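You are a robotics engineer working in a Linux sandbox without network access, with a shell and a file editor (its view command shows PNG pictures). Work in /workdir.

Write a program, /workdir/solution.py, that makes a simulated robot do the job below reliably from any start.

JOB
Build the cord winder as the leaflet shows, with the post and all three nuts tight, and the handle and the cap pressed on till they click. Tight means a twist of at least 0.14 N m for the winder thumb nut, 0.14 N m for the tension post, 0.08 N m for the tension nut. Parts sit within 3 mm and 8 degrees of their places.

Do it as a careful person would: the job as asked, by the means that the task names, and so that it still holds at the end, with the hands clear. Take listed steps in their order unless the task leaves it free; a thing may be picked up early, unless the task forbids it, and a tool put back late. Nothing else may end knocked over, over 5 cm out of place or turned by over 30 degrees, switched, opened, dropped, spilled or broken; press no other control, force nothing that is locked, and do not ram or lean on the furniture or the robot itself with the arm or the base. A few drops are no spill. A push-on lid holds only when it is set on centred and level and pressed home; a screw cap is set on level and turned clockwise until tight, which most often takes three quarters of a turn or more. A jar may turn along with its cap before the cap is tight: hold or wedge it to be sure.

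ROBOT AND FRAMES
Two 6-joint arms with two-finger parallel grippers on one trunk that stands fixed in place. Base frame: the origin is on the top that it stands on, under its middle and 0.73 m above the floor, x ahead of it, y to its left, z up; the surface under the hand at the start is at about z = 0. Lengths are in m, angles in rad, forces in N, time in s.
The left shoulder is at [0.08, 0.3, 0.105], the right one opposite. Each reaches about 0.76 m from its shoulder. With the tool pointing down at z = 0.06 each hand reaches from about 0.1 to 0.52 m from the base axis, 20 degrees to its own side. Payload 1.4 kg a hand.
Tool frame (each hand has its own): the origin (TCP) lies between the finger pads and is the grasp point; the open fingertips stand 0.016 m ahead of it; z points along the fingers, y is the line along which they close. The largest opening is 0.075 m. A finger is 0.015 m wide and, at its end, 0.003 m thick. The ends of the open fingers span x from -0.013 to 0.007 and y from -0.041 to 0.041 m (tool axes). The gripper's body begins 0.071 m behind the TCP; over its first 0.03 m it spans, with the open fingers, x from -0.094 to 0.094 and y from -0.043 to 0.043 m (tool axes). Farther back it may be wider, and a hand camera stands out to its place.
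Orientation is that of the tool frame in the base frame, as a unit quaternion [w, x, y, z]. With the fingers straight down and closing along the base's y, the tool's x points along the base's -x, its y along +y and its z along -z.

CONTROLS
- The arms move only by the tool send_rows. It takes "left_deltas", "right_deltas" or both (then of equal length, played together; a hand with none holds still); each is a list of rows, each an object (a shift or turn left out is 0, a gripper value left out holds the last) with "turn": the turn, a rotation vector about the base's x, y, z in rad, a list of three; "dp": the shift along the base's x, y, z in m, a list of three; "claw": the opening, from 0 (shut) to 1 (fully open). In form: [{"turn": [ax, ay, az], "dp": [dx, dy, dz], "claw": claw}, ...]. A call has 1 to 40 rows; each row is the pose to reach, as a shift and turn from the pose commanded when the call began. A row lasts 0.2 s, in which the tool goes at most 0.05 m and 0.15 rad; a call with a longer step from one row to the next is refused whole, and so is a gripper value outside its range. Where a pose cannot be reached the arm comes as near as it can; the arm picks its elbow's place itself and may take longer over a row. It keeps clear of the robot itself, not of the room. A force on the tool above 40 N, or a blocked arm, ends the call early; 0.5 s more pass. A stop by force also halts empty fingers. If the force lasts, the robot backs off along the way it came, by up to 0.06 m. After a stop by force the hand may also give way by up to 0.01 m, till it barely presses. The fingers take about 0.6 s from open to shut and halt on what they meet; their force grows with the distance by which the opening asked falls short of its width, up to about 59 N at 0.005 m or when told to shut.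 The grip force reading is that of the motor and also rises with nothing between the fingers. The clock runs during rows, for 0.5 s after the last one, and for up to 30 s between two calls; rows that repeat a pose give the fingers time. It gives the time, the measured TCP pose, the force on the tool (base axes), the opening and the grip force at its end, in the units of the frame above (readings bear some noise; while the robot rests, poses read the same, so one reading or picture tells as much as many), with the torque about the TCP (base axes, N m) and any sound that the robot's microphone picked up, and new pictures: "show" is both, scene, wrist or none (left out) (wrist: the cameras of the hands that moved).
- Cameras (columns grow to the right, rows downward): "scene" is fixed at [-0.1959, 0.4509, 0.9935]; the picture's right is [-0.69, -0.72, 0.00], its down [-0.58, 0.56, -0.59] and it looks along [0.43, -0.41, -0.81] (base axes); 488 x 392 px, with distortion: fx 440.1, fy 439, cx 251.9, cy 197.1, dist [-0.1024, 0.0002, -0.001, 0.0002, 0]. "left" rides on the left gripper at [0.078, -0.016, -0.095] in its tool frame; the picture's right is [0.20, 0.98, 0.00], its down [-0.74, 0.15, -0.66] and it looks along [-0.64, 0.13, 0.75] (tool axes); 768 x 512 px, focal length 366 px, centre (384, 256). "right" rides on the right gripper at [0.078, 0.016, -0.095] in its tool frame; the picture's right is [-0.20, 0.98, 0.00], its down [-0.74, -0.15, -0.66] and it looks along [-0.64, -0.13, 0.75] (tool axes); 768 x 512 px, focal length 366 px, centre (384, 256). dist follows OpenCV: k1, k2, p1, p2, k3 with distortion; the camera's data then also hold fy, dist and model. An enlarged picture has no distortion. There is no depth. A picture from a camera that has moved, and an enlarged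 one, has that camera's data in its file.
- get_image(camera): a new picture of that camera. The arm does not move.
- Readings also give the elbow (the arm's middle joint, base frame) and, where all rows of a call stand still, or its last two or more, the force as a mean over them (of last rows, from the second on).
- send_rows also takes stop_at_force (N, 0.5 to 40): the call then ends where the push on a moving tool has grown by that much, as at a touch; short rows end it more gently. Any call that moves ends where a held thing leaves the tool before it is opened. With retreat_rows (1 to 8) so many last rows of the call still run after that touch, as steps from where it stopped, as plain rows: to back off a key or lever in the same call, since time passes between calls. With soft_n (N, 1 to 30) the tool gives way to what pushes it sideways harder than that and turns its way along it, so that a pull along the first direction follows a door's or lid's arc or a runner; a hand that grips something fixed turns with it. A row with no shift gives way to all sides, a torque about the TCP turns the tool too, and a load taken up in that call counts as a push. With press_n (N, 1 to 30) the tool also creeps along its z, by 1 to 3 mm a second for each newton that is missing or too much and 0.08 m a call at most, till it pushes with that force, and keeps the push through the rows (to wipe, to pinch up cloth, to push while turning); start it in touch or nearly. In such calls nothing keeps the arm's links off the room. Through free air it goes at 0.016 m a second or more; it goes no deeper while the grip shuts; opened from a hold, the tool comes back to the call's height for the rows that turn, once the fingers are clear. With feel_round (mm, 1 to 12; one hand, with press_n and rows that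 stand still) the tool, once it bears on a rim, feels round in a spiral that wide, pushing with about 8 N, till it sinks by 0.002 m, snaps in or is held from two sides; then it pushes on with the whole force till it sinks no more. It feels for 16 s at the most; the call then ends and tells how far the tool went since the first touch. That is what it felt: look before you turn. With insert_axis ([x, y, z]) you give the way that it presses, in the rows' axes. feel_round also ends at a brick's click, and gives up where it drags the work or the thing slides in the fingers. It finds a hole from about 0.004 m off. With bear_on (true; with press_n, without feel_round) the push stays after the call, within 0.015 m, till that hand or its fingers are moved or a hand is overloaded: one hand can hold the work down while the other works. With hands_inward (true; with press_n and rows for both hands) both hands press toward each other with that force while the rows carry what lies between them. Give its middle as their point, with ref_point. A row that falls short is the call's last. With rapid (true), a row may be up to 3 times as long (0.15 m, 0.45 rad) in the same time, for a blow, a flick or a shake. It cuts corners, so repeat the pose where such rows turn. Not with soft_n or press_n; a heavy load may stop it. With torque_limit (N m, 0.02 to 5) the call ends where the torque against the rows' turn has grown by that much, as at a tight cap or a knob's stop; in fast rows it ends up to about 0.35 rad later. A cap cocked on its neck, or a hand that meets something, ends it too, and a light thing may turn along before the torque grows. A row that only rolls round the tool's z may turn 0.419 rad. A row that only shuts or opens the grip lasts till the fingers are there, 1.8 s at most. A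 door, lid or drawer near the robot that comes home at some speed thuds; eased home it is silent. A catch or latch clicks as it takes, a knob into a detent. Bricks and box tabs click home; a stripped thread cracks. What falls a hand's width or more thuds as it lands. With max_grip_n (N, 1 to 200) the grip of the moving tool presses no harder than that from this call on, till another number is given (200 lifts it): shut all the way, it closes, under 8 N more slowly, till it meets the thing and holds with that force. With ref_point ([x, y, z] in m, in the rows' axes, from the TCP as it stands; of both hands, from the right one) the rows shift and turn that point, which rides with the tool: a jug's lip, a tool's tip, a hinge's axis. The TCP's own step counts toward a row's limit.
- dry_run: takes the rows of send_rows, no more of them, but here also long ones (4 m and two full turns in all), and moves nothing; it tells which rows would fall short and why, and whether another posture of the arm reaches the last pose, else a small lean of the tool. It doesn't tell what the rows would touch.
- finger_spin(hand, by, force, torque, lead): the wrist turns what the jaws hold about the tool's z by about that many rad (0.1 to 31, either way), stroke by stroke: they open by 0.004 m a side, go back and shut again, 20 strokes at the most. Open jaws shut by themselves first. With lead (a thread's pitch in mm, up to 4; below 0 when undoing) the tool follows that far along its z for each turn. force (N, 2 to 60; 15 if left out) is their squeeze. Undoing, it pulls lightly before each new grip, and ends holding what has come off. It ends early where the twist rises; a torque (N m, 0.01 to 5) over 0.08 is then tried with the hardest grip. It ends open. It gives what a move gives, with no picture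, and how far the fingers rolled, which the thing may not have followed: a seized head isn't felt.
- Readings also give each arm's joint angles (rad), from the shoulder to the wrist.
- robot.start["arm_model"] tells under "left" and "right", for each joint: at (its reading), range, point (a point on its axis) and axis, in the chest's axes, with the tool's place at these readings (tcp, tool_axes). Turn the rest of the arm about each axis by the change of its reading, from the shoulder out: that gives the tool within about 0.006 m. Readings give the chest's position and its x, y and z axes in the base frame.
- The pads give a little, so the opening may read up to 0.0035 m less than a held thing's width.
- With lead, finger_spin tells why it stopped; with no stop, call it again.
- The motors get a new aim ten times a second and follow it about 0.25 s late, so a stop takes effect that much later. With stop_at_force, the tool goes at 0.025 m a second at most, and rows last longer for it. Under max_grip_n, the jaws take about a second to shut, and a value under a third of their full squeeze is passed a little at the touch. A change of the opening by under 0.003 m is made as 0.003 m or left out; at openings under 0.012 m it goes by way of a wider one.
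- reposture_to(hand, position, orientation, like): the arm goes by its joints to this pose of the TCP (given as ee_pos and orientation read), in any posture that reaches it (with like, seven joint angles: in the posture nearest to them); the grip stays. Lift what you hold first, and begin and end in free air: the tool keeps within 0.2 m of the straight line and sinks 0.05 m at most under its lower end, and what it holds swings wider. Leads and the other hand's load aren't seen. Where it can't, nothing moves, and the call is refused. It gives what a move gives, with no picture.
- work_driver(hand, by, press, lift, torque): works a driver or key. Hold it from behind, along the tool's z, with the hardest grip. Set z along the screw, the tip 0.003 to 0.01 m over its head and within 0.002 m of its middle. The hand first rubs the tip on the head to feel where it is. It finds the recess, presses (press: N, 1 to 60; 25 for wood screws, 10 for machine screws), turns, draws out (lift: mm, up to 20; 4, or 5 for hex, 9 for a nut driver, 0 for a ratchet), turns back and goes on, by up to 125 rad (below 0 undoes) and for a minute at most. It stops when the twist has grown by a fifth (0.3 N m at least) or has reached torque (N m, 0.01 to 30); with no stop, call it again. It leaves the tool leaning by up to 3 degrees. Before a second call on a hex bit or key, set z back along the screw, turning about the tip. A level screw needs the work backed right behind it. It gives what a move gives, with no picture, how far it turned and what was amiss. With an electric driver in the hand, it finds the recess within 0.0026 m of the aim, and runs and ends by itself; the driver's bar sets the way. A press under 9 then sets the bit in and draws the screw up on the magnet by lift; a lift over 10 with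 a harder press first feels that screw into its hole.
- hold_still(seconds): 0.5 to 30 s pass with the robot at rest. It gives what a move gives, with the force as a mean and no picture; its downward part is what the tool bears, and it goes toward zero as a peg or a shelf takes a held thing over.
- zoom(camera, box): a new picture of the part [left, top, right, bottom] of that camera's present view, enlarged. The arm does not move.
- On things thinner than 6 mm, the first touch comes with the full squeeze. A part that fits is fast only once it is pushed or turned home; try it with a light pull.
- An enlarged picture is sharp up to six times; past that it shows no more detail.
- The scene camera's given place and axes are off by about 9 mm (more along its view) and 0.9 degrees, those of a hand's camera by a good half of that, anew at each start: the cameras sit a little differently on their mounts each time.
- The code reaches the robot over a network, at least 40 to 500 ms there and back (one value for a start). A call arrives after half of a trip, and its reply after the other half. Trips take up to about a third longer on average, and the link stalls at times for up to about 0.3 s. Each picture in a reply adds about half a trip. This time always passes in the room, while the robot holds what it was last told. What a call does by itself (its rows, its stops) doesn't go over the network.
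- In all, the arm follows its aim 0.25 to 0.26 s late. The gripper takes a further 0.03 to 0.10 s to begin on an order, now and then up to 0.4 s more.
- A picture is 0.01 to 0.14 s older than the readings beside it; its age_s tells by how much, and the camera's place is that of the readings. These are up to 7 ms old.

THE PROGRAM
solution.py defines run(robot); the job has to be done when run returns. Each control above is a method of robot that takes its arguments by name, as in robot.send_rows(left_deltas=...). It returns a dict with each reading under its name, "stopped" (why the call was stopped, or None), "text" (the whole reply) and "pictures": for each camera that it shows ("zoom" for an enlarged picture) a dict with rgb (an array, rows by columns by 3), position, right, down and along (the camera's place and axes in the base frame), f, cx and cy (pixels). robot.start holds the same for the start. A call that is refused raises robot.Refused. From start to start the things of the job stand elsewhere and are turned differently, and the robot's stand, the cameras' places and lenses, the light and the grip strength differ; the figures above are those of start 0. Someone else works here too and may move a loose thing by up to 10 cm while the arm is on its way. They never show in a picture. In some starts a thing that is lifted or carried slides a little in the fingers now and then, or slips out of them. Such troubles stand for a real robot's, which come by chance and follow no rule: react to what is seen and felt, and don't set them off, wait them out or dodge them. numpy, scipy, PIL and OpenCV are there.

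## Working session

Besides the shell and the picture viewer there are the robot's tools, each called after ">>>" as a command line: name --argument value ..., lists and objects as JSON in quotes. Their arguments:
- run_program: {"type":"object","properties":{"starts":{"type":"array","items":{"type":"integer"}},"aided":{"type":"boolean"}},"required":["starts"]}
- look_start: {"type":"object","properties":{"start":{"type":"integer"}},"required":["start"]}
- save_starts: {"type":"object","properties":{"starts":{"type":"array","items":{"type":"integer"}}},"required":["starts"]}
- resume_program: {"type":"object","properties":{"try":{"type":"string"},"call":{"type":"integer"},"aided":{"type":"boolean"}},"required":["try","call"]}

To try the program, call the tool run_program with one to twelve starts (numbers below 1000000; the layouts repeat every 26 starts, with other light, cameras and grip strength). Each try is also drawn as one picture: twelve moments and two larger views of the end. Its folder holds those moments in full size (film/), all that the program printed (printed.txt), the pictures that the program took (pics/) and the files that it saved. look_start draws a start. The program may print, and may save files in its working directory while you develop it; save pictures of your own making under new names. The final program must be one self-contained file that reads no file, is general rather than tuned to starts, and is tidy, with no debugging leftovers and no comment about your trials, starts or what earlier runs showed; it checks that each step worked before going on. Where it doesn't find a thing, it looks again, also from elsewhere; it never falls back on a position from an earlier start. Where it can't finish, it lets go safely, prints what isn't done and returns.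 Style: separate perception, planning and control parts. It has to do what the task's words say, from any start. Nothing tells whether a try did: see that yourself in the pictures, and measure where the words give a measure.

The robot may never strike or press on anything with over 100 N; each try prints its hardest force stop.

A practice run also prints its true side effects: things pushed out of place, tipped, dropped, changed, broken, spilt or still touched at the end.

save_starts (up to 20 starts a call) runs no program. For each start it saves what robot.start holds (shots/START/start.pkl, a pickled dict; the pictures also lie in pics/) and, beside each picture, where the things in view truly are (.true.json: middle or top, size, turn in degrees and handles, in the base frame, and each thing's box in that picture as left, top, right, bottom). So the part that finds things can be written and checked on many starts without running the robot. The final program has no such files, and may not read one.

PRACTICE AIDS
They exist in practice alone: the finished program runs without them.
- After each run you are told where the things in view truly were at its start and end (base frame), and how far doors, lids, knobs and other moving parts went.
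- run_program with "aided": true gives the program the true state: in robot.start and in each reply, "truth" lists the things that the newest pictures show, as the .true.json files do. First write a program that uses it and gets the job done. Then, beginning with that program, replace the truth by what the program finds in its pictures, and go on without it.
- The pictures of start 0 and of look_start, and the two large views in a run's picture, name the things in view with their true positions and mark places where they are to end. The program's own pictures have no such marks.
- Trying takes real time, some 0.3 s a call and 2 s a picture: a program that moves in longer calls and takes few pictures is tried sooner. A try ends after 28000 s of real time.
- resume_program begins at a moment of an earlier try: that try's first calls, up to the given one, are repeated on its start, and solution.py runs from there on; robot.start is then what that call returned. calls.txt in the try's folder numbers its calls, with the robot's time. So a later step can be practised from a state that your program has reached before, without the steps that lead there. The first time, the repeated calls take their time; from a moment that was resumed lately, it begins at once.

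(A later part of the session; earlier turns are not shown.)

```bash
cd /workdir && cat src/k_job.py
```

```text
# ======================================================================================
# The job
# ======================================================================================

class Step:
    """One part of the leaflet and its place on the plate, or on the crank wheel where x is None (lengths in mm).

    gates: the heights over its place at which it has to find a way in.
    tooth: the turn in degrees by which to feel for teeth at the last gate. keyed: it has to line up with the pinion's flats.
    twist: the torque in N m that makes it tight. snaps: it is pressed on till it clicks.
    end: the height over its place to which the hand leads it before it is fastened or let go."""

    def __init__(self, name, kind, x, z, gates, tooth=0, keyed=False, twist=0.0, snaps=False, flipped=False, end=-3):
        self.name, self.kind, self.on_crank, self.keyed, self.twist, self.snaps = name, kind, x is None, keyed, twist, snaps
        self.place = pose(np.array([PIN_X if x is None else x, 0, z]) * MM) @ (kind.flip if flipped else np.eye(4))
        self.gates, self.tooth, self.fastens, self.end = np.array(gates) * MM, tooth * DEG, bool(twist or snaps), end * MM


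STEPS = [Step("reel pinion", PINION, REEL_X, 16, [80.4, 71.5]),
         Step("idler gear", IDLER, IDLER_X, 16, [26.4, 19.5, 9.4], tooth=4),
         Step("crank wheel", CRANK, CRANK_X, 16, [48, 39.5, 9.4], tooth=3),
         Step("crank handle", HANDLE, None, 38, [24], snaps=True, end=5),
         Step("idler cap", CAP, IDLER_X, 36.8, [6.2], snaps=True),
         Step("thumb nut on the crank wheel", THUMB_NUT, CRANK_X, 55, [9.8], twist=0.14, end=2),
         Step("drive flange", DRIVE_FLANGE, REEL_X, 29.5, [66.9, 56.5], keyed=True, end=7),
         Step("reel core", CORE, REEL_X, 35.3, [61.1, 5.6]),
         Step("top flange", TOP_FLANGE, REEL_X, 73, [23.4, 13, 5.7]),
         Step("thumb nut on the reel", THUMB_NUT, REEL_X, 87, [10.2], twist=0.14, end=2),
         Step("tension post", POST, POST_X, 5.9, [8.4], twist=0.14, end=1),
         Step("lower tension disc", DISC, POST_X, 46.7, [25.6], end=1.5),
         Step("upper tension disc", DISC, POST_X, 51.4, [24.6], flipped=True, end=1.5),
         Step("tension spring", SPRING, POST_X, 52.4, [23.6], end=1),
         Step("cord guide", GUIDE, SLOT_X, 2, [12]),
         Step("tension nut", TENSION_NUT, POST_X, 66, [11.1], twist=0.08, end=3)]


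class Handling:
    """Finds loose parts and gets them into a hand in the right way."""

    def __init__(self, rig, survey):
        self.rig, self.room, self.survey = rig, rig.room, survey
        self.misses = []

    def rooms(self, part):
        return {arm.model: self.rig.room_of(arm).without(part) for arm in self.rig.arms.values()}

    def takings(self, part, awkward=False):
        grasps = grasps_of(part, ground_of(part, self.room.things), awkward)
        found = [taking for arm, room in self.rooms(part).items() for taking in takings_of(arm, room, part, grasps)]
        for missed in (hand for hand in self.misses if np.linalg.norm(hand[:3, 3] - part.middle) < part.mesh.size + 15 * MM):
            for taking in found:
                taking.cost += 4 * np.exp(5 * (np.trace(missed[:3, :3].T @ (part.pose @ taking.grasp.hand)[:3, :3]) - 3))
        return sorted(found, key=lambda taking: taking.cost)

    def take(self, part, taking):
        """Take a part; a way of taking it that fails is avoided afterwards."""
        self.misses.append(part.pose @ taking.grasp.hand)
        hold = Hold.take(self.rig, part, taking)
        self.misses.pop()
        return hold

    def spots(self, part):
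        ground = np.argwhere(grown(self.survey.tabletop, -12)) * SEARCH_GRID.pitch + SEARCH_GRID.corner
        return free_spots(self.room.without(part), ground, list(self.rooms(part)), part)

    def find(self, kind, upright=1.0):
        """A loose part of a kind, freshly looked at; one with its z as upright as given is preferred."""
        for _ in range(5):
            if kind in self.survey.missing() and (kind is DISC or not self.survey.loose(kind)):
                self.survey.search([kind], self.survey.last_known.get(kind))
            parts = self.survey.loose(kind)
            if not parts:
                break
            part = min(parts, key=lambda part: -part.pose[2, 2] * upright)
            if self.survey.inspect(part):
                return part
        raise Trouble(f"the {kind.name} cannot be found")

    def plan(self, part, goal_for):
        """The cost of getting a part to a goal, the first taking, and the layover to which that leads, if any."""
        plans = []
        for awkward in (False, True):
            plans.append(plan_fetching(self.rooms(part), part, self.takings(part, awkward), goal_for, self.spots(part)))
            if plans[-1][1]:
                break
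        return plans[-1]

    def fetch(self, step, goal_for):
        """Take the step's part so that it can be brought to its goal, first turning it or making room if need be."""
        for _ in range(8):
            part = self.find(step.kind, step.place[2, 2])
            cost, taking, layover = self.plan(part, goal_for)
            DEV.say(' plan %.1f' % cost, taking and (taking.arm.side, round(taking.grasp.lean / DEG)), 'layover' if layover else '')  #DEV
            if taking is None:
                self.make_room(part, goal_for)
                continue
            hold = self.take(part, taking)
            if layover is None:
                return hold
            hold.set_down(layover.goal_for(hold.grasp))
        raise Trouble(f"the {step.kind.name} cannot be brought the right way up")

    def make_room(self, part, goal_for):
        """Make a part easier to take, by moving a neighbour aside or by sliding the part itself."""
        neighbours = sorted((other for other in self.survey.loose() if other is not part and other.kind is not DISC),
                            key=lambda other: np.linalg.norm(other.middle - part.middle) - other.mesh.size)[:4]
        if self.clear_for(lambda: self.plan(part, goal_for)[1], neighbours):
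            return
        for suffices in (True, False):
            if self.shove(part, suffices) or self.clear_for(functools.partial(self.plan_shove, part, suffices), neighbours):
                return
        raise Trouble(f"the {part.kind.name} cannot be taken as it lies")

    def clear_for(self, planner, neighbours):
        """Move one of some parts aside if the planner then finds a plan. Tells whether one was moved."""
        things = self.room.things
        for group in [[other] for other in neighbours] + [neighbours]:
            self.room.things = [thing for thing in things if thing not in group]
            helps = planner()
            self.room.things = things
            if helps and (any(self.set_aside(other) for other in group) or any(self.shove(other, False) for other in group)):
                return True
        return False

    def set_aside(self, part):
        """Move a part to a roomy place. Tells whether that could be done, or the part has gone by itself."""
        if not self.survey.inspect(part):
            return True
        layover = Layover(part, self.spots(part))
        for awkward in (False, True):
            taking = plan_transfer(self.rooms(part), self.takings(part, awkward), layover.goal_for)[1]
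            if taking:
                DEV.say(' aside', part.kind.name, taking.arm.side, round(taking.grasp.lean / DEG))  #DEV
                hold = self.take(part, taking)
                hold.set_down(layover.goal_for(hold.grasp))
                return True
        return False

    def plan_shove(self, part, suffices):
        """The taking behind a part and a way to slide it to a handier place, or None; suffices: it can be taken there."""
        rooms, ground = self.rooms(part), ground_of(part, self.room.things)
        if holders_near(self.room.things, part.kind, part.middle, 7 * MM):
            return None
        grasps = grasps_of(part, ground)
        for way in ways_to_ease(self.room.without(part), list(rooms), part):
            moved = Thing(part.mesh, shifted(part.pose, way), part.kind)
            if suffices and sum(len(takings_of(arm, room, moved, grasps)) for arm, room in rooms.items()) < 3:
                continue
            shoves = [shove_along(arm, Room([*room.things, part]), part, ground, way) for arm, room in rooms.items()]
            if any(shoves) and self.survey.tabletop[SEARCH_GRID.index(moved.middle)]:
                return min(filter(None, shoves), key=lambda taking: taking.cost), way
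        return None

    def shove(self, part, suffices):
        """Slide a part to a handier place. Tells whether there was a way to."""
        plan = self.plan_shove(part, suffices)
        if plan:
            DEV.say(' shove', part.kind.name, plan[0].arm.side, plan[1] * 1e3, 180 - tilt_of(part.pose @ plan[0].grasp.hand) / DEG)  #DEV
            Hold.shove(self.rig, part, *plan)
        return plan is not None

    def put_away(self, hold):
        """Leave a part that is in a hand at a roomy place, or else where it was taken."""
        lying = Thing(hold.part.mesh, hold.kind.flip, hold.kind)
        goal = Layover(lying, self.spots(hold.part)).goal_for(hold.grasp)
        hold.set_down(Goal(np.concatenate([goal.poses, hold.origin[None]]), np.r_[goal.costs, 20], goal.lift))


class Job:
    """Builds the winder step by step."""

    def __init__(self, robot):
        self.rig = Rig(robot)
        self.room, self.survey, self.handling = self.rig.room, None, None
        self.placed, self.fastened, self.done = {}, set(), []
        self.key_offsets = itertools.cycle(np.array([0, 30, 10, 40, -10, 20]) * DEG)

    def take_stock(self):
        """Find everything."""
        if self.survey is None:
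            self.survey = Survey(self.rig, *self.rig.get_bearings())
            self.handling = Handling(self.rig, self.survey)
        self.survey.search(KIT)
        self.room.put(LOW_THINGS)
        DEV.surveyed(self)  #DEV
        return True

    def persist(self, action, tries):
        """Repeat an action till it tells that it is done, recovering from troubles. Tells whether it came to that."""
        for _ in range(tries):
            try:
                self.recover()
                if action():
                    return True
            except Trouble as trouble:
                print("Trying again, as", trouble)
                self.rig.troubled = True
        return False

    def recover(self):
        """After a trouble, get the working hand empty and clear, and each arm's command known."""
        hold, arm = self.rig.hold, self.rig.working
        if hold and hold.part in self.survey.mounted:
            hold.let_go(30 * MM)
        elif hold and hold.is_held():
            hold.arm.rise(20 * MM)
            self.handling.put_away(hold)
        elif hold:
            hold.part.pose, self.rig.hold = hold.pose, None
            self.survey.forget(hold.part)
        if self.rig.troubled and arm:
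            arm.relax()
            arm.set_gap(min(arm.gap + 8 * MM * (arm.gap < self.rig.NARROW or arm.squeezing), FULL_OPENING))
            arm.rise(30 * MM)
        self.rig.troubled = False
        for arm in self.rig.arms.values():
            if arm.adrift:
                self.rig.use(arm)
                self.rig.park(arm)

    def clear_plate(self):
        """Move one loose part off the plate. Tells whether none is left that could be moved."""
        self.survey.track_down()
        plate = Room(self.room.of_shape(PLATE))
        for part in self.survey.loose():
            over = apply(part.pose, part.kind.skin[:, :3]) * [1, 1, 0] + 5 * MM * EZ
            if plate.gaps(over, 0.0, 10 * MM).min() < -4 * MM and self.handling.set_aside(part):
                return False
        return True

    def build(self):
        for step in STEPS:
            DEV.step(self, step)  #DEV
            self.persist(self.clear_plate, 8)
            if not self.persist(functools.partial(self.advance, step), 12):
                return
            self.done.append(step)

    def finish(self):
        """Let go, park the arms and tell what is not done."""
        self.persist(lambda: self.rig.working is None or self.rig.park(self.rig.working) is None, 4)
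        left = [step.name for step in STEPS if step not in self.done]
        print("Not done: " + ", ".join(left) if left else "The cord winder is built.")

    def built_in(self, kind):
        return next(part for part in self.placed.values() if part.kind is kind)

    def seat_of(self, step):
        return (self.built_in(CRANK).pose if step.on_crank else self.rig.calibration.plate) @ step.place

    def goal_of(self, step, grasp):
        """The ways to put a step's part, so held, in its place; one to be pressed or screwed is best held from above."""
        kind = step.kind
        turns = np.pi + np.arange(-75, 76, 7.5) * DEG if kind is CRANK else np.array([0, np.pi]) if kind is GUIDE else full_circle(24)
        costs = 3 * np.abs(turns - np.pi) * (kind is CRANK) + 2.0 * (step.fastens and grasp.lean > 10 * DEG)
        seat = self.seat_of(step) @ (kind.flip if kind.reversible and grasp.lean > 90 * DEG else np.eye(4))
        return Goal(spun(seat, turns), costs if grasp.width > Grasp.THIN else np.inf, step.gates[0] + 10 * MM)

    def mount(self, step, part):
        """Take a part to be on the step's spindle. Gives the part."""
        self.placed[step] = part
        self.survey.mounted.add(part)
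        self.fastened.discard(step)
        return part

    def advance(self, step):
        """Bring a step's part one stage on: onto its spindle, down to its seat, or fast. Tells whether it is built in."""
        if step not in self.placed and self.survey.lost_near(step.kind, self.seat_of(step)[:3, 3]):
            self.room.things.append(self.mount(step, Thing(step.kind.mesh, self.seat_of(step), step.kind)))
        height = self.check(step) if step in self.placed else None
        if height is not None and height < 2.5 * MM and (step in self.fastened or not step.fastens):
            return True
        hold, seat = self.put_on(step) if height is None else self.retake(step, height)
        for gate in step.gates[1:]:
            if height is None or gate < height + 3 * MM:
                seat = hold.lead_through(seat, gate, step.tooth * (gate == step.gates[-1]))
            if seat is None:
                raise Trouble(f"the {step.name} does not go down")
        if step.keyed:
            flats = azimuth(self.built_in(PINION).pose[:3, 0]) + next(self.key_offsets)
            hold.line_up(shifted(seat, step.end * EZ), flats, step.kind.period)
            DEV.keyed(hold, flats)  #DEV
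        elif height is not None or step.gates[-1] - 7 * MM > step.end:
            hold.glide(shifted(seat, step.end * EZ), 5 * MM)
        left = hold.pose
        if step.fastens and hold.grasp.lean < 12 * DEG:
            if hold.press_home() if step.snaps else Screwing(hold, seat, step.twist).run():
                self.fastened.add(step)
            left = seat
        hold.let_go(max(30 * MM, step.gates[0] - 12 * MM), left)
        return False

    def sight_seat(self, step, arm, view, load=()):
        """The motion that takes a step's seat from where it is thought to be to where a view shows it."""
        shift, before = self.rig.misplacement(view, load), self.seat_of(step)
        if step.on_crank or step.keyed and load:
            wheel = self.built_in(CRANK if step.on_crank else PINION)
            picture = arm.enlarged(view, wheel.middle, wheel.mesh.size + 10 * MM)
            fit = fit_seated(view, picture, wheel.kind, shift @ wheel.pose, [*self.room.without(wheel).things, *load])
            DEV.say('  wheel', fit.support, fit.visible, difference(view.camera @ fit.pose, shift @ wheel.pose) * DEV.U6)  #DEV
            if fit.support > 0.35:
                seen = view.camera @ fit.pose
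                wheel.pose = upright(*wheel.pose[:3, 3], azimuth((inv(shift) @ seen)[:3, 0]))
                if step.on_crank:
                    return shifted(shift, (apply(seen, step.place[:3, 3]) - apply(shift, before[:3, 3])) * [1, 1, 0])
        return shift

    def put_on(self, step):
        """Fetch the step's part and lead it past its first gate. Gives the hold and the seat as the hand finds it."""
        hold = self.handling.fetch(step, functools.partial(self.goal_of, step))
        self.rig.listen()
        for _ in range(4):
            goal = self.goal_of(step, hold.grasp)
            turn = inv(self.seat_of(step)) @ hold.carry_over(goal)
            view, planned = hold.look(), self.seat_of(step) @ turn
            seat = self.sight_seat(step, hold.arm, view, [Thing(hold.part.mesh, hold.pose, hold.kind)]) @ planned
            DEV.hover(hold, seat, planned)  #DEV
            if tilt_of(hold.pose @ inv(seat)) > 8 * DEG:
                continue
            if step.kind is POST:
                hold.gauge(view, shifted(seat, (PLATE_TOP * MM - step.place[2, 3]) * EZ + 9 * MM * self.rig.calibration.plate[:3, 0]))
            found = hold.lead_through(seat, step.gates[0])
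            if found is not None and not (step.kind.tips and hold.has_tipped()):
                self.mount(step, hold.part)
                return hold, found
            hold.arm.withdraw(goal.lift - hold.height_over(seat))
        raise Trouble(f"the {step.name} does not go on")

    def retake(self, step, height):
        """Grip a part that is on its spindle at a height over its seat; a part to be fastened is gripped from above."""
        part = self.placed[step]
        ground = part.kind.bottom(part.pose) - 5 * MM * (part.kind is DISC)
        grasps = [grasp for grasp in grasps_of(part, ground) if grasp.lean < 10 * DEG or not step.fastens]
        takings = [taking for arm, room in self.handling.rooms(part).items() for taking in takings_of(arm, room, part, grasps)]
        if not takings:
            raise Trouble(f"the {step.name} cannot be gripped where it is")
        taking = min(takings, key=lambda taking: taking.cost + 3 * taking.grasp.lean)
        arm = self.rig.arms[taking.arm.side]
        part.pose = self.sight_seat(step, arm, Hold.hover(self.rig, arm, part, taking)) @ part.pose
        Hold.come_down(arm, part, taking.grasp)
        return Hold.close(self.rig, arm, part, taking.grasp), shifted(part.pose, -height * EZ)

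    def check(self, step):
        """How high over its seat a placed part is seen to be; None if it is not there after all."""
        part, avoid, best = self.placed[step], [], None
        rises = np.unique(np.round(np.r_[0, 4 * MM, 8 * MM, step.gates[1:], step.gates[0] - 4 * MM], 3))
        for attempt in range(3):
            arm = self.rig.working
            near = arm and not attempt and np.linalg.norm(arm.hand[:3, 3] - part.middle) < 0.13
            arm, view = (arm, self.rig.look(arm)) if near else self.rig.look_at(part.middle, part.mesh.size, avoid)
            avoid.append(unit(view.camera[:3, 3] - part.middle))
            seat = self.seat_of(step)
            seat = turned(seat, (azimuth(part.pose[:3, 0]) - azimuth(seat[:3, 0])) * EZ)
            shown = self.sight_seat(step, arm, view) @ seat
            picture = arm.enlarged(view, part.middle, part.mesh.size + 12 * MM + 0.5 * rises[-1])
            others = self.room.without(part).things
            fit = fit_seated(view, picture, step.kind, shown, others, rises)
            seen = Thing(part.mesh, view.camera @ fit.pose, part.kind)
            miss = difference(seen.pose, shown)
            DEV.checked(view, step, fit, miss, shown)  #DEV
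            if fit.visible > 0.25 and np.linalg.norm(miss[:2]) < 3.5 * MM and Scan(view).has_colour(seen, others):
                best = max(best or (0,), (fit.support, miss[2], miss[5]))
                if fit.support > 0.4 and miss[2] < 2.5 * MM or fit.support > 0.5 and step.fastens and step not in self.fastened:
                    break
        if best is None or best[0] < 0.3:
            self.survey.forget(self.placed.pop(step))
            return None
        _, height, turn = best
        seat = self.seat_of(step)
        seat = turned(seat, (azimuth(part.pose[:3, 0]) - azimuth(seat[:3, 0]) + turn * (not step.keyed)) * EZ)
        part.pose = shifted(seat, height * (height > 2.5 * MM) * EZ)
        return height


def run(robot):
    job = Job(robot)
    DEV.job = job  #DEV
    if job.persist(job.take_stock, 5):
        job.build()
    job.finish()
```

```bash
cd /workdir && cat src/f_finding.py
```

```text
# ======================================================================================
# Perception: finding the fixtures and the parts
# ======================================================================================

SEARCH_GRID = Grid(5 * MM)


class Thing:
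    """A shape at a place in the world; a part has a kind, too."""

    def __init__(self, mesh, T, kind=None):
        self.mesh, self.pose, self.kind = mesh, T, kind

    @property
    def middle(self):
        return apply(self.pose, self.mesh.centre)


def hiding(view, things, point, radius):
    """The hand and the things that may hide something within a radius of a point, with their poses in the camera's axes."""
    eye, back = view.camera[:3, 3], inv(view.camera)
    sight = np.linspace(point, eye, 24)
    real = [thing for thing in things if thing.mesh not in (LOW_THINGS, TALL_THINGS)]
    near = [thing for thing in real if thing.mesh.distance(apply(inv(thing.pose), sight)).min() < radius + 8 * MM]
    return view.hand_parts + [(thing.mesh, back @ thing.pose) for thing in near]


def tone_slopes(view, weights, z):
    """Seen from above, which way a mix of the tones rises at each cell, with a length of at most one."""
    clear = ~view.hand_mask(view.picture, 8)
    tone = view.from_above(cv2.blur(view.picture.tones() @ np.float32(weights), (3, 3)), SEARCH_GRID, z)
    known = cv2.erode(view.from_above(clear.astype(np.float32), SEARCH_GRID, z), np.ones((5, 5))) > 0.99
    slopes = np.array(np.gradient(cv2.GaussianBlur(tone, (0, 0), 1.2)))
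    return slopes / np.sqrt((slopes ** 2).sum(0) + 0.02 ** 2) * known, known


def outline_search(views, sides, weights, z, yaws, count):
    """The likeliest level poses of a thing whose sides, each two ends and a weight, have more of a tone to their left."""
    slopes, known = (sum(part) for part in zip(*(tone_slopes(view, weights, z) for view in views)))
    slopes = (slopes / np.maximum(known, 1)).astype(np.float32)
    points = np.vstack([np.linspace(a, b, int(np.linalg.norm(np.subtract(b, a)) / 2)) * MM for a, b, _ in sides])
    lefts = np.vstack([np.tile(weight * unit([a[1] - b[1], b[0] - a[0]]), (int(np.linalg.norm(np.subtract(b, a)) / 2), 1))
                       for a, b, weight in sides])
    half = int(np.linalg.norm(points, axis=1).max() / SEARCH_GRID.pitch) + 2
    found = []
    for yaw in yaws:
        R = rot(yaw * EZ)[:2, :2]
        kernels = np.zeros((2 * half + 1, 2 * half + 1, 2), np.float32)
        np.add.at(kernels, tuple(np.round(points @ R.T / SEARCH_GRID.pitch).astype(int).T + half), lefts @ R.T)
        score = sum(cv2.filter2D(slopes[i], -1, kernels[..., i], borderType=cv2.BORDER_CONSTANT) for i in range(2))
        cell = np.unravel_index(score.argmax(), score.shape)
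        found.append((score[cell] / len(points), upright(SEARCH_GRID.x[cell], SEARCH_GRID.y[cell], 0, yaw)))
    return sorted(found, key=lambda item: -item[0])[:count]


def box_sides(half_x, half_y):
    corners = [(half_x, half_y), (-half_x, half_y), (-half_x, -half_y), (half_x, -half_y)]
    return [(corners[i - 1], corners[i], 1) for i in range(4)]


def fit_in_view(view, mesh, place, spread, reaches, picture=None, others=(), count=400):
    """Fit a mesh that is thought to be at a place in the world; spread is in the camera's axes."""
    T = inv(view.camera) @ place
    return fit_edges(picture or view.picture, mesh, T, T, spread, [*view.hand_parts, *others], reaches, count)


def find_plate(view):
    """The plate's fit in a view whose pose may be off by some degrees, or None."""
    spread = in_axes(view.camera[:3, :3].T, spread_of(20 * MM, 4 * DEG))
    middle = pose([-PLATE.centre[0], 0, 0])
    places = outline_search([view], box_sides(142.7, 47.9), [0, 0, -1], PLATE_TOP * MM, np.arange(0, 180, 4) * DEG, 2)
    fits = [fit_in_view(view, PLATE, place @ upright(0, 0, 0, turn) @ middle, spread, (16, 12, 8, 5, 3, 2, 2), count=600)
            for score, place in places for turn in (0, np.pi) if score > 0.2]
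    return max((fit for fit in fits if fit.support > 0.55 and fit.visible > 0.5),
               key=lambda fit: fit.support * fit.visible, default=None)


def sight_mark(calibration, view, mark, things=()):
    """Improve the calibration with the edges of the plate or the board in a view. Tells whether they were found."""
    place, back = calibration.place(mark), inv(view.camera)
    doubt = None if place is None else calibration.doubt(view, place[:3, 3], mark)
    if mark is PLATE and (doubt is None or np.trace(doubt[:3, :3]) > (9 * MM) ** 2):
        fit = find_plate(view)
        if fit is not None and place is not None:
            miss = difference(fit.pose, back @ place)
            fit = fit if miss @ np.linalg.solve(doubt + spread_of(4 * MM, DEG), miss) < 40 else None
    else:
        pixels = 3 * np.sqrt(np.trace(doubt[:2, :2])) * view.picture.f / np.linalg.norm(place[:3, 3] - view.camera[:3, 3])
        reaches = np.geomspace(np.clip(pixels, 6, 24), 2, 6)
        others = [(thing.mesh, back @ thing.pose) for thing in things if np.linalg.norm(thing.middle - place[:3, 3]) < 0.22]
        fit = fit_in_view(view, mark, place, 9 * doubt, reaches, others=others, count=800)
    DEV.say('  board sup %.2f vis %.2f' % (fit.support, fit.visible), mark is PLATE, difference(view.camera @ fit.pose, place) * DEV.U6) if fit and place is not None else 0  #DEV
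    if fit is None or fit.support < 0.5 or fit.visible < 0.15:
        return False
    calibration.add(view, fit, mark)
    return True


def find_board(views):
    """The board's pose, or None."""
    best, most = None, 0.0
    for score, place in outline_search(views, box_sides(92.3, 112.7), [0, 1, 1], BOARD_TOP * MM, np.arange(0, 180, 4) * DEG, 3):
        for view in sorted(views, key=lambda view: np.linalg.norm(view.pixels(place[:3, 3]) - view.picture.centre))[:3]:
            spread = in_axes(view.camera[:3, :3].T, spread_of([10 * MM, 10 * MM, 3 * MM], [0.5 * DEG, 0.5 * DEG, 4 * DEG]))
            fits = [fit_in_view(view, BOARD, place @ upright(0, 0, 0, turn), spread, (12, 8, 5, 3, 2, 2), count=600)
                    for turn in (0, np.pi)]
            fit = max(fits, key=lambda fit: fit.support)
            if score > 0.15 and fit.support > 0.4 and fit.visible > 0.6 and fit.support * fit.visible > most:
                best, most = view.camera @ fit.pose, fit.support * fit.visible
    return None if best is None else upright(*best[:2, 3], 0, azimuth(best[:3, 0]))


def find_leaflet(views):
    """The pose of the leaflet's stand, from its white face against the table, or None."""
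    rim = np.array([(x, 0, 0, 1) for x in np.linspace(-195, 195, 14)]
                   + [(side * 211, y, -side, 0) for side in (1, -1) for y in np.linspace(20, 160, 5)])
    images = [(view, view.picture.tones() @ np.float32([1, 0, -2]), view.hand_mask(view.picture, 8)) for view in views]

    def scores(places, offset):
        poses = hinged(twist(EZ), places[:, 2])
        poses[:, :2, 3] = places[:, :2]
        pairs = np.vstack([np.c_[rim[:, :2] + sign * offset * rim[:, 2:], np.zeros(len(rim))] for sign in (1, -1)]) * MM
        points = apply_each(poses @ LEAFLET_FACE, pairs).astype(np.float32)
        total, count = 0.0, 1e-3
        for view, whiteness, hand in images:
            pixels = view.pixels(points)
            u, v = np.clip(pixels, 0, view.picture.bounds[1]).astype(int).transpose(2, 0, 1)
            seen = np.logical_and(*np.split(view.picture.contains(pixels) & ~hand[v, u], 2, axis=1))
            total = total + seen * np.tanh(np.subtract(*np.split(whiteness[v, u], 2, axis=1)) / 0.4)
            count = count + seen
        return (total / np.maximum(count, 1)).mean(1)

    found = []
    for yaw in np.arange(-155, -24, 5) * DEG:
        places = lattice(np.arange(0.3, 0.8, 0.02), np.arange(-0.5, 0.5, 0.02), [yaw])
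        merit = scores(places, 20)
        found.append((merit.max(), places[merit.argmax()]))
    refined = []
    for _, place in sorted(found, key=lambda item: -item[0])[:4]:
        for offset in (12, 6, 4):
            steps = np.linspace(-1.5, 1.5, 7) * offset
            places = place + lattice(steps * MM, steps * MM, steps * 0.25 * DEG)
            merit = scores(places, offset)
            place = places[merit.argmax()]
        refined.append((merit.max(), place))
    merit, (x, y, yaw) = max(refined, key=lambda item: item[0])
    return upright(x, y, 0, yaw) if merit > 0.4 else None


def fit_closely(picture, mesh, T, prior, spread, others):
    """Fit a part whose pose T is right within about two millimetres; all is in the camera's axes."""
    for pitch, reaches in zip(mesh.pitches[1:], [(6, 4, 3), (5, 3.5, 2.5, 2.5)]):
        window = picture.around(mesh, apply(T, mesh.centre), 10 * pitch, pitch)
        fit = fit_edges(window, mesh, T, prior, spread, others, reaches, 300)
        T = fit.pose
    return fit


def turns_to_try(kind, T):
    """The turns about the vertical that give a part in the pose T a new look."""
    if abs(T[2, 2]) > 0.98:
        steps = {0: 1, 18: 4, 60: 8, 180: 16, 360: 56}[round(kind.period / DEG)]
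        return np.arange(steps) * kind.period / steps
    steps = 2 * int(np.clip(kind.height / MM / 1.8, 18 if kind.mesh.wire else 8, 40))
    return full_circle(steps)[:steps // 2 if kind.reversible else steps]


def level_under(things, point):
    """The height of the plate or the board at a point, or else of the table."""
    for mesh, top in ((PLATE, PLATE_TOP), (BOARD, BOARD_TOP)):
        for thing in things:
            if thing.mesh is mesh and mesh.distance(apply(inv(thing.pose), [[*point[:2], 5 * MM]]))[0] < 0:
                return top * MM
    return 0.0


def ground_of(part, things):
    """The height of what a part lies on; under a disc on its peg that is the board."""
    bottom = part.kind.bottom(part.pose)
    return max(min(level_under(things, part.middle), bottom), bottom - 10 * MM)


def holders_near(things, kind, point, radius):
    """The poses in which the board's holders near a point keep a part of a kind."""
    poses = [thing.pose @ T for thing in things if thing.mesh is BOARD for held, T in HOLDERS if held is kind]
    return [T for T in poses if np.linalg.norm((T[:3, 3] - point)[:2]) < radius]


def along_sight(view, T, point, rise):
    """T moved along the line of sight through a point till it lies higher by rise."""
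    sight = point - view.camera[:3, 3]
    return shifted(T, sight * rise / min(sight[2], -0.02))


def resting_guesses(view, kind, point, things):
    """For each way to rest, the poses that a part could have with its middle on the line of sight through a point."""
    for rest in kind.rests:
        T = shifted(rest, point - apply(rest, kind.mesh.centre))
        raised = along_sight(view, T, point, BOARD_TOP * MM - kind.bottom(T))
        T = along_sight(view, T, point, level_under(things, apply(raised, kind.mesh.centre)) - kind.bottom(T))
        yield hinged(twist(EZ, apply(T, kind.mesh.centre)), turns_to_try(kind, T)) @ T
    for T in holders_near(things, kind, point, 20 * MM):
        yield [T]


def leaning_guesses(view, kind, point, things):
    """The same for a part that is propped up by something else."""
    for tilt in np.array([16, 32, 48, 70, 110, 132, 148, 164][:4 if kind.reversible else 8]) * DEG:
        T = pose(rotation=rot(tilt * EX))
        T = shifted(T, point - apply(T, kind.mesh.centre))
        T = along_sight(view, T, point, level_under(things, point) - kind.bottom(T))
        yield hinged(twist(EZ, apply(T, kind.mesh.centre)), full_circle(int(8 + 16 * np.sin(tilt)))) @ T


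def at_rest(view, kind, T, things):
    """The resting pose that is next to T as the view sees it, or None."""
    down, middle = -T[2, :3], apply(T, kind.mesh.centre)
    holders = [H for H in holders_near(things, kind, middle, 7 * MM) if H[:3, 2] @ T[:3, 2] > 0.9]
    rest = holders[0] if holders else min(kind.rests, key=lambda rest: kind.apart(down, -rest[2, :3]))
    if kind.apart(down, -rest[2, :3]) > 10 * DEG:
        return None
    face = -rest[2, :3]
    if not kind.sides:
        face = np.r_[unit(down[:2]) * np.linalg.norm(face[:2]), abs(face[2]) * np.sign(down[2]) if kind.reversible else face[2]]
    T = turned(T, swing_between(T[:3, :3] @ face, -EZ), middle)
    raised = along_sight(view, T, middle, BOARD_TOP * MM - kind.bottom(T))
    levels = [kind.bottom(rest)] if holders else [level_under(things, p) for p in (apply(raised, kind.mesh.centre), middle)]
    level = min(levels, key=lambda level: abs(level - kind.bottom(T)))
    return along_sight(view, T, middle, level - kind.bottom(T))


def sunk(kind, T, things):
    """How deep a part would be in the table, the plate or the board."""
    skin = apply(T, kind.skin[:, :3])
    fixtures = [thing for thing in things if thing.mesh in (PLATE, BOARD)]
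    return -min([kind.bottom(T)] + [thing.mesh.distance(apply(inv(thing.pose), skin)).min() for thing in fixtures])


def bore_contrast(picture, kind, T):
    """How uneven the end that faces the camera looks, and how squarely it faces it."""
    facing = -T[:3, 2] @ unit(T[:3, 3])
    spots = np.vstack([ring(radius, (facing > 0) * kind.height / MM, 16) for radius in (1, 2.2, 3.4, 5, 6)]) * MM
    lightness = np.log(sample(cv2.GaussianBlur(picture.rgb, (0, 0), 2), picture.project(apply(T, spots))).sum(-1) + 15.0)
    plane = np.c_[spots[:, :2], np.ones(len(spots))]
    return np.std(lightness - plane @ np.linalg.lstsq(plane, lightness, rcond=None)[0]), facing


def fit_part(view, picture, kind, T, things):
    """Fit a part near a pose in the world, resting on level ground unless the picture says otherwise."""
    back, R = inv(view.camera), view.camera[:3, :3].T
    others = hiding(view, things, apply(T, kind.mesh.centre), kind.mesh.size)
    fit = fit_closely(picture, kind.mesh, back @ T, back @ T, spread_of(8 * MM, 12 * DEG), others)
    fit.evidence -= 0.15 * abs(fit.evidence)
    found = view.camera @ fit.pose
    rest, depth = at_rest(view, kind, found, things), sunk(kind, found, things)
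    sunken = depth > 2 * MM
    if rest is None and not sunken:
        return fit
    leeway = 12 * DEG if rest is None else 0.6 * DEG
    rest = along_sight(view, found, apply(found, kind.mesh.centre), depth) if rest is None else rest
    spread = in_axes(R, spread_of([5 * MM, 5 * MM, 0.5 * MM], [leeway, leeway, 10 * DEG]))
    level = fit_closely(picture, kind.mesh, back @ rest, back @ rest, spread, others)
    level.evidence -= abs(level.evidence) * np.clip((abs(kind.bottom(view.camera @ level.pose) - kind.bottom(rest)) - 2 * MM) / (6 * MM), 0, 1)
    return level if sunken or level.evidence > fit.evidence else fit


def search_part(view, picture, kind, point, radius, things, guesses=resting_guesses):
    """The fits of a part within a radius of a point, the best first."""
    back, mesh = inv(view.camera), kind.mesh
    window = picture.around(mesh, apply(back, point), radius, mesh.pitches[0])
    others = hiding(view, things, point, mesh.size)
    pixels = int(radius * window.f / apply(back, point)[2])
    found = []
    for group in guesses(view, kind, point, things):
        slid = sorted((slide_search(window, mesh, back @ T, pixels, others) for T in group), key=lambda item: -item[0])
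        rivals = [item for item in slid if item[1][:3, 2] @ slid[0][1][:3, 2] < 0]
        found += slid[:1 + (len(slid) > 8)] + rivals[:1]
    found.sort(key=lambda item: -item[0])
    fits = [fit_part(view, picture, kind, view.camera @ T, things) for score, T in found[:6] if score >= 0.6 * found[0][0]]
    for fit in fits if kind.blind else ():
        contrast, facing = bore_contrast(picture, kind, fit.pose)
        if abs(facing) > 0.2 and (contrast > 0.06) != (facing < 0):
            fit.evidence -= 0.6 * abs(fit.evidence)
    return sorted(fits, key=lambda fit: -fit.evidence)


def refit_part(view, picture, part, radius, things, doubt):
    """Fit a part that should be within a radius of where it was, turned much as it was, and as high within a doubt."""
    back, mesh, R = inv(view.camera), part.mesh, view.camera[:3, :3].T
    window = picture.around(mesh, apply(back, part.middle), radius, mesh.pitches[0])
    pixels, others = int(radius * window.f / apply(back, part.middle)[2]), hiding(view, things, part.middle, mesh.size)
    fits = []
    for rise in (0, -2 * doubt, 2 * doubt):
        T = along_sight(view, part.pose, part.middle, rise)
        slid = slide_search(window, mesh, back @ T, pixels, others)[1]
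        T = turned(slid, swing_between(slid[:3, 2], R @ T[:3, 2]), apply(slid, mesh.centre))
        fits.append(fit_closely(picture, mesh, T, T, in_axes(R, spread_of(6 * MM, [1.5 * DEG, 1.5 * DEG, 8 * DEG])), others))
    fit = max(fits, key=lambda fit: fit.support)
    found = view.camera @ fit.pose
    middle = apply(found, mesh.centre)
    error = np.linalg.norm(fit.pose[:3, 3]) * 0.2 * MM / max(part.kind.waists[:, 0].max(), 0.5 * mesh.size)
    DEV.say('  refit sup %.2f' % fit.support, (middle - part.middle) * 1e3, 'doubt %.1f err %.1f' % (doubt * 1e3, error * 1e3))  #DEV
    fit.pose = back @ along_sight(view, found, middle, (part.middle - middle)[2] * error ** 2 / (error ** 2 + doubt ** 2))
    return fit


def fit_seated(view, picture, kind, seat, things, rises=(0,), turns=None):
    """Fit a part that should be on the axis of its seat, about one of the rises over it, and turned in any way."""
    back = inv(view.camera)
    others = hiding(view, things, apply(seat, kind.mesh.centre), kind.mesh.size)
    spread = in_axes(back[:3, :3], spread_of([1.0 * MM, 1.0 * MM, 4 * MM], [1.5 * DEG, 1.5 * DEG, 6 * DEG]))
    if turns is None:
        turns = np.array([0, -6, 6, -12, 12]) * DEG if kind.sides else turns_to_try(kind, seat)
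    guesses = [back @ shifted(T, rise * EZ) for T in spun(seat, turns) for rise in rises]
    window = picture.around(kind.mesh, apply(back @ seat, kind.mesh.centre), 8 * MM + max(rises), kind.mesh.pitches[0])
    slid = sorted(((*slide_search(window, kind.mesh, T, 4, others), T) for T in guesses), key=lambda item: -item[0])
    fits = [fit_closely(picture, kind.mesh, T, pose(prior[:3, 3], T[:3, :3]), spread, others) for _, T, prior in slid[:3]]
    return max(fits, key=lambda fit: fit.support * min(fit.visible / 0.4, 1))


def fit_load(view, picture, kind, hand):
    """Fit a part between the fingers, given the pose that the hand should have in the part's frame."""
    to_camera = inv(view.arm.mount)

    def fit_near(prior, shift, turn):
        hinge = carry(prior[:3, 3] - apply(to_camera, Grasp.PAD))
        spread = hinge @ in_axes(to_camera[:3, :3], spread_of([shift, 0.3 * MM, shift], [0.5 * DEG, turn, 0.5 * DEG])) @ hinge.T
        spread += in_axes(prior[:3, :3], spread_of(0, [0, 0, 6 * DEG]))
        return fit_closely(picture, kind.mesh, prior, prior, spread, view.hand_parts)

    fit = fit_near(to_camera @ inv(hand), 1.2 * MM, 2 * DEG)
    window = picture.around(kind.mesh, apply(fit.pose, kind.mesh.centre), 14 * MM, kind.mesh.pitches[0])
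    slips = [to_camera @ shifted(turned(inv(hand), turn * DEG * EY, Grasp.PAD), [x * MM, 0, z * MM])
             for turn, x, z in lattice([-24, -16, -8, 0, 8, 16, 24], [-4, 0, 4], [0, 4])]
    pixels = max(4, int(1.8 * MM / kind.mesh.pitches[0]))
    _, T = max((slide_search(window, kind.mesh, T, pixels, view.hand_parts, 100) for T in slips), key=lambda item: item[0])
    slipped = fit_near(T, 3 * MM, 5 * DEG)
    return slipped if slipped.support > fit.support + 0.08 else fit
```

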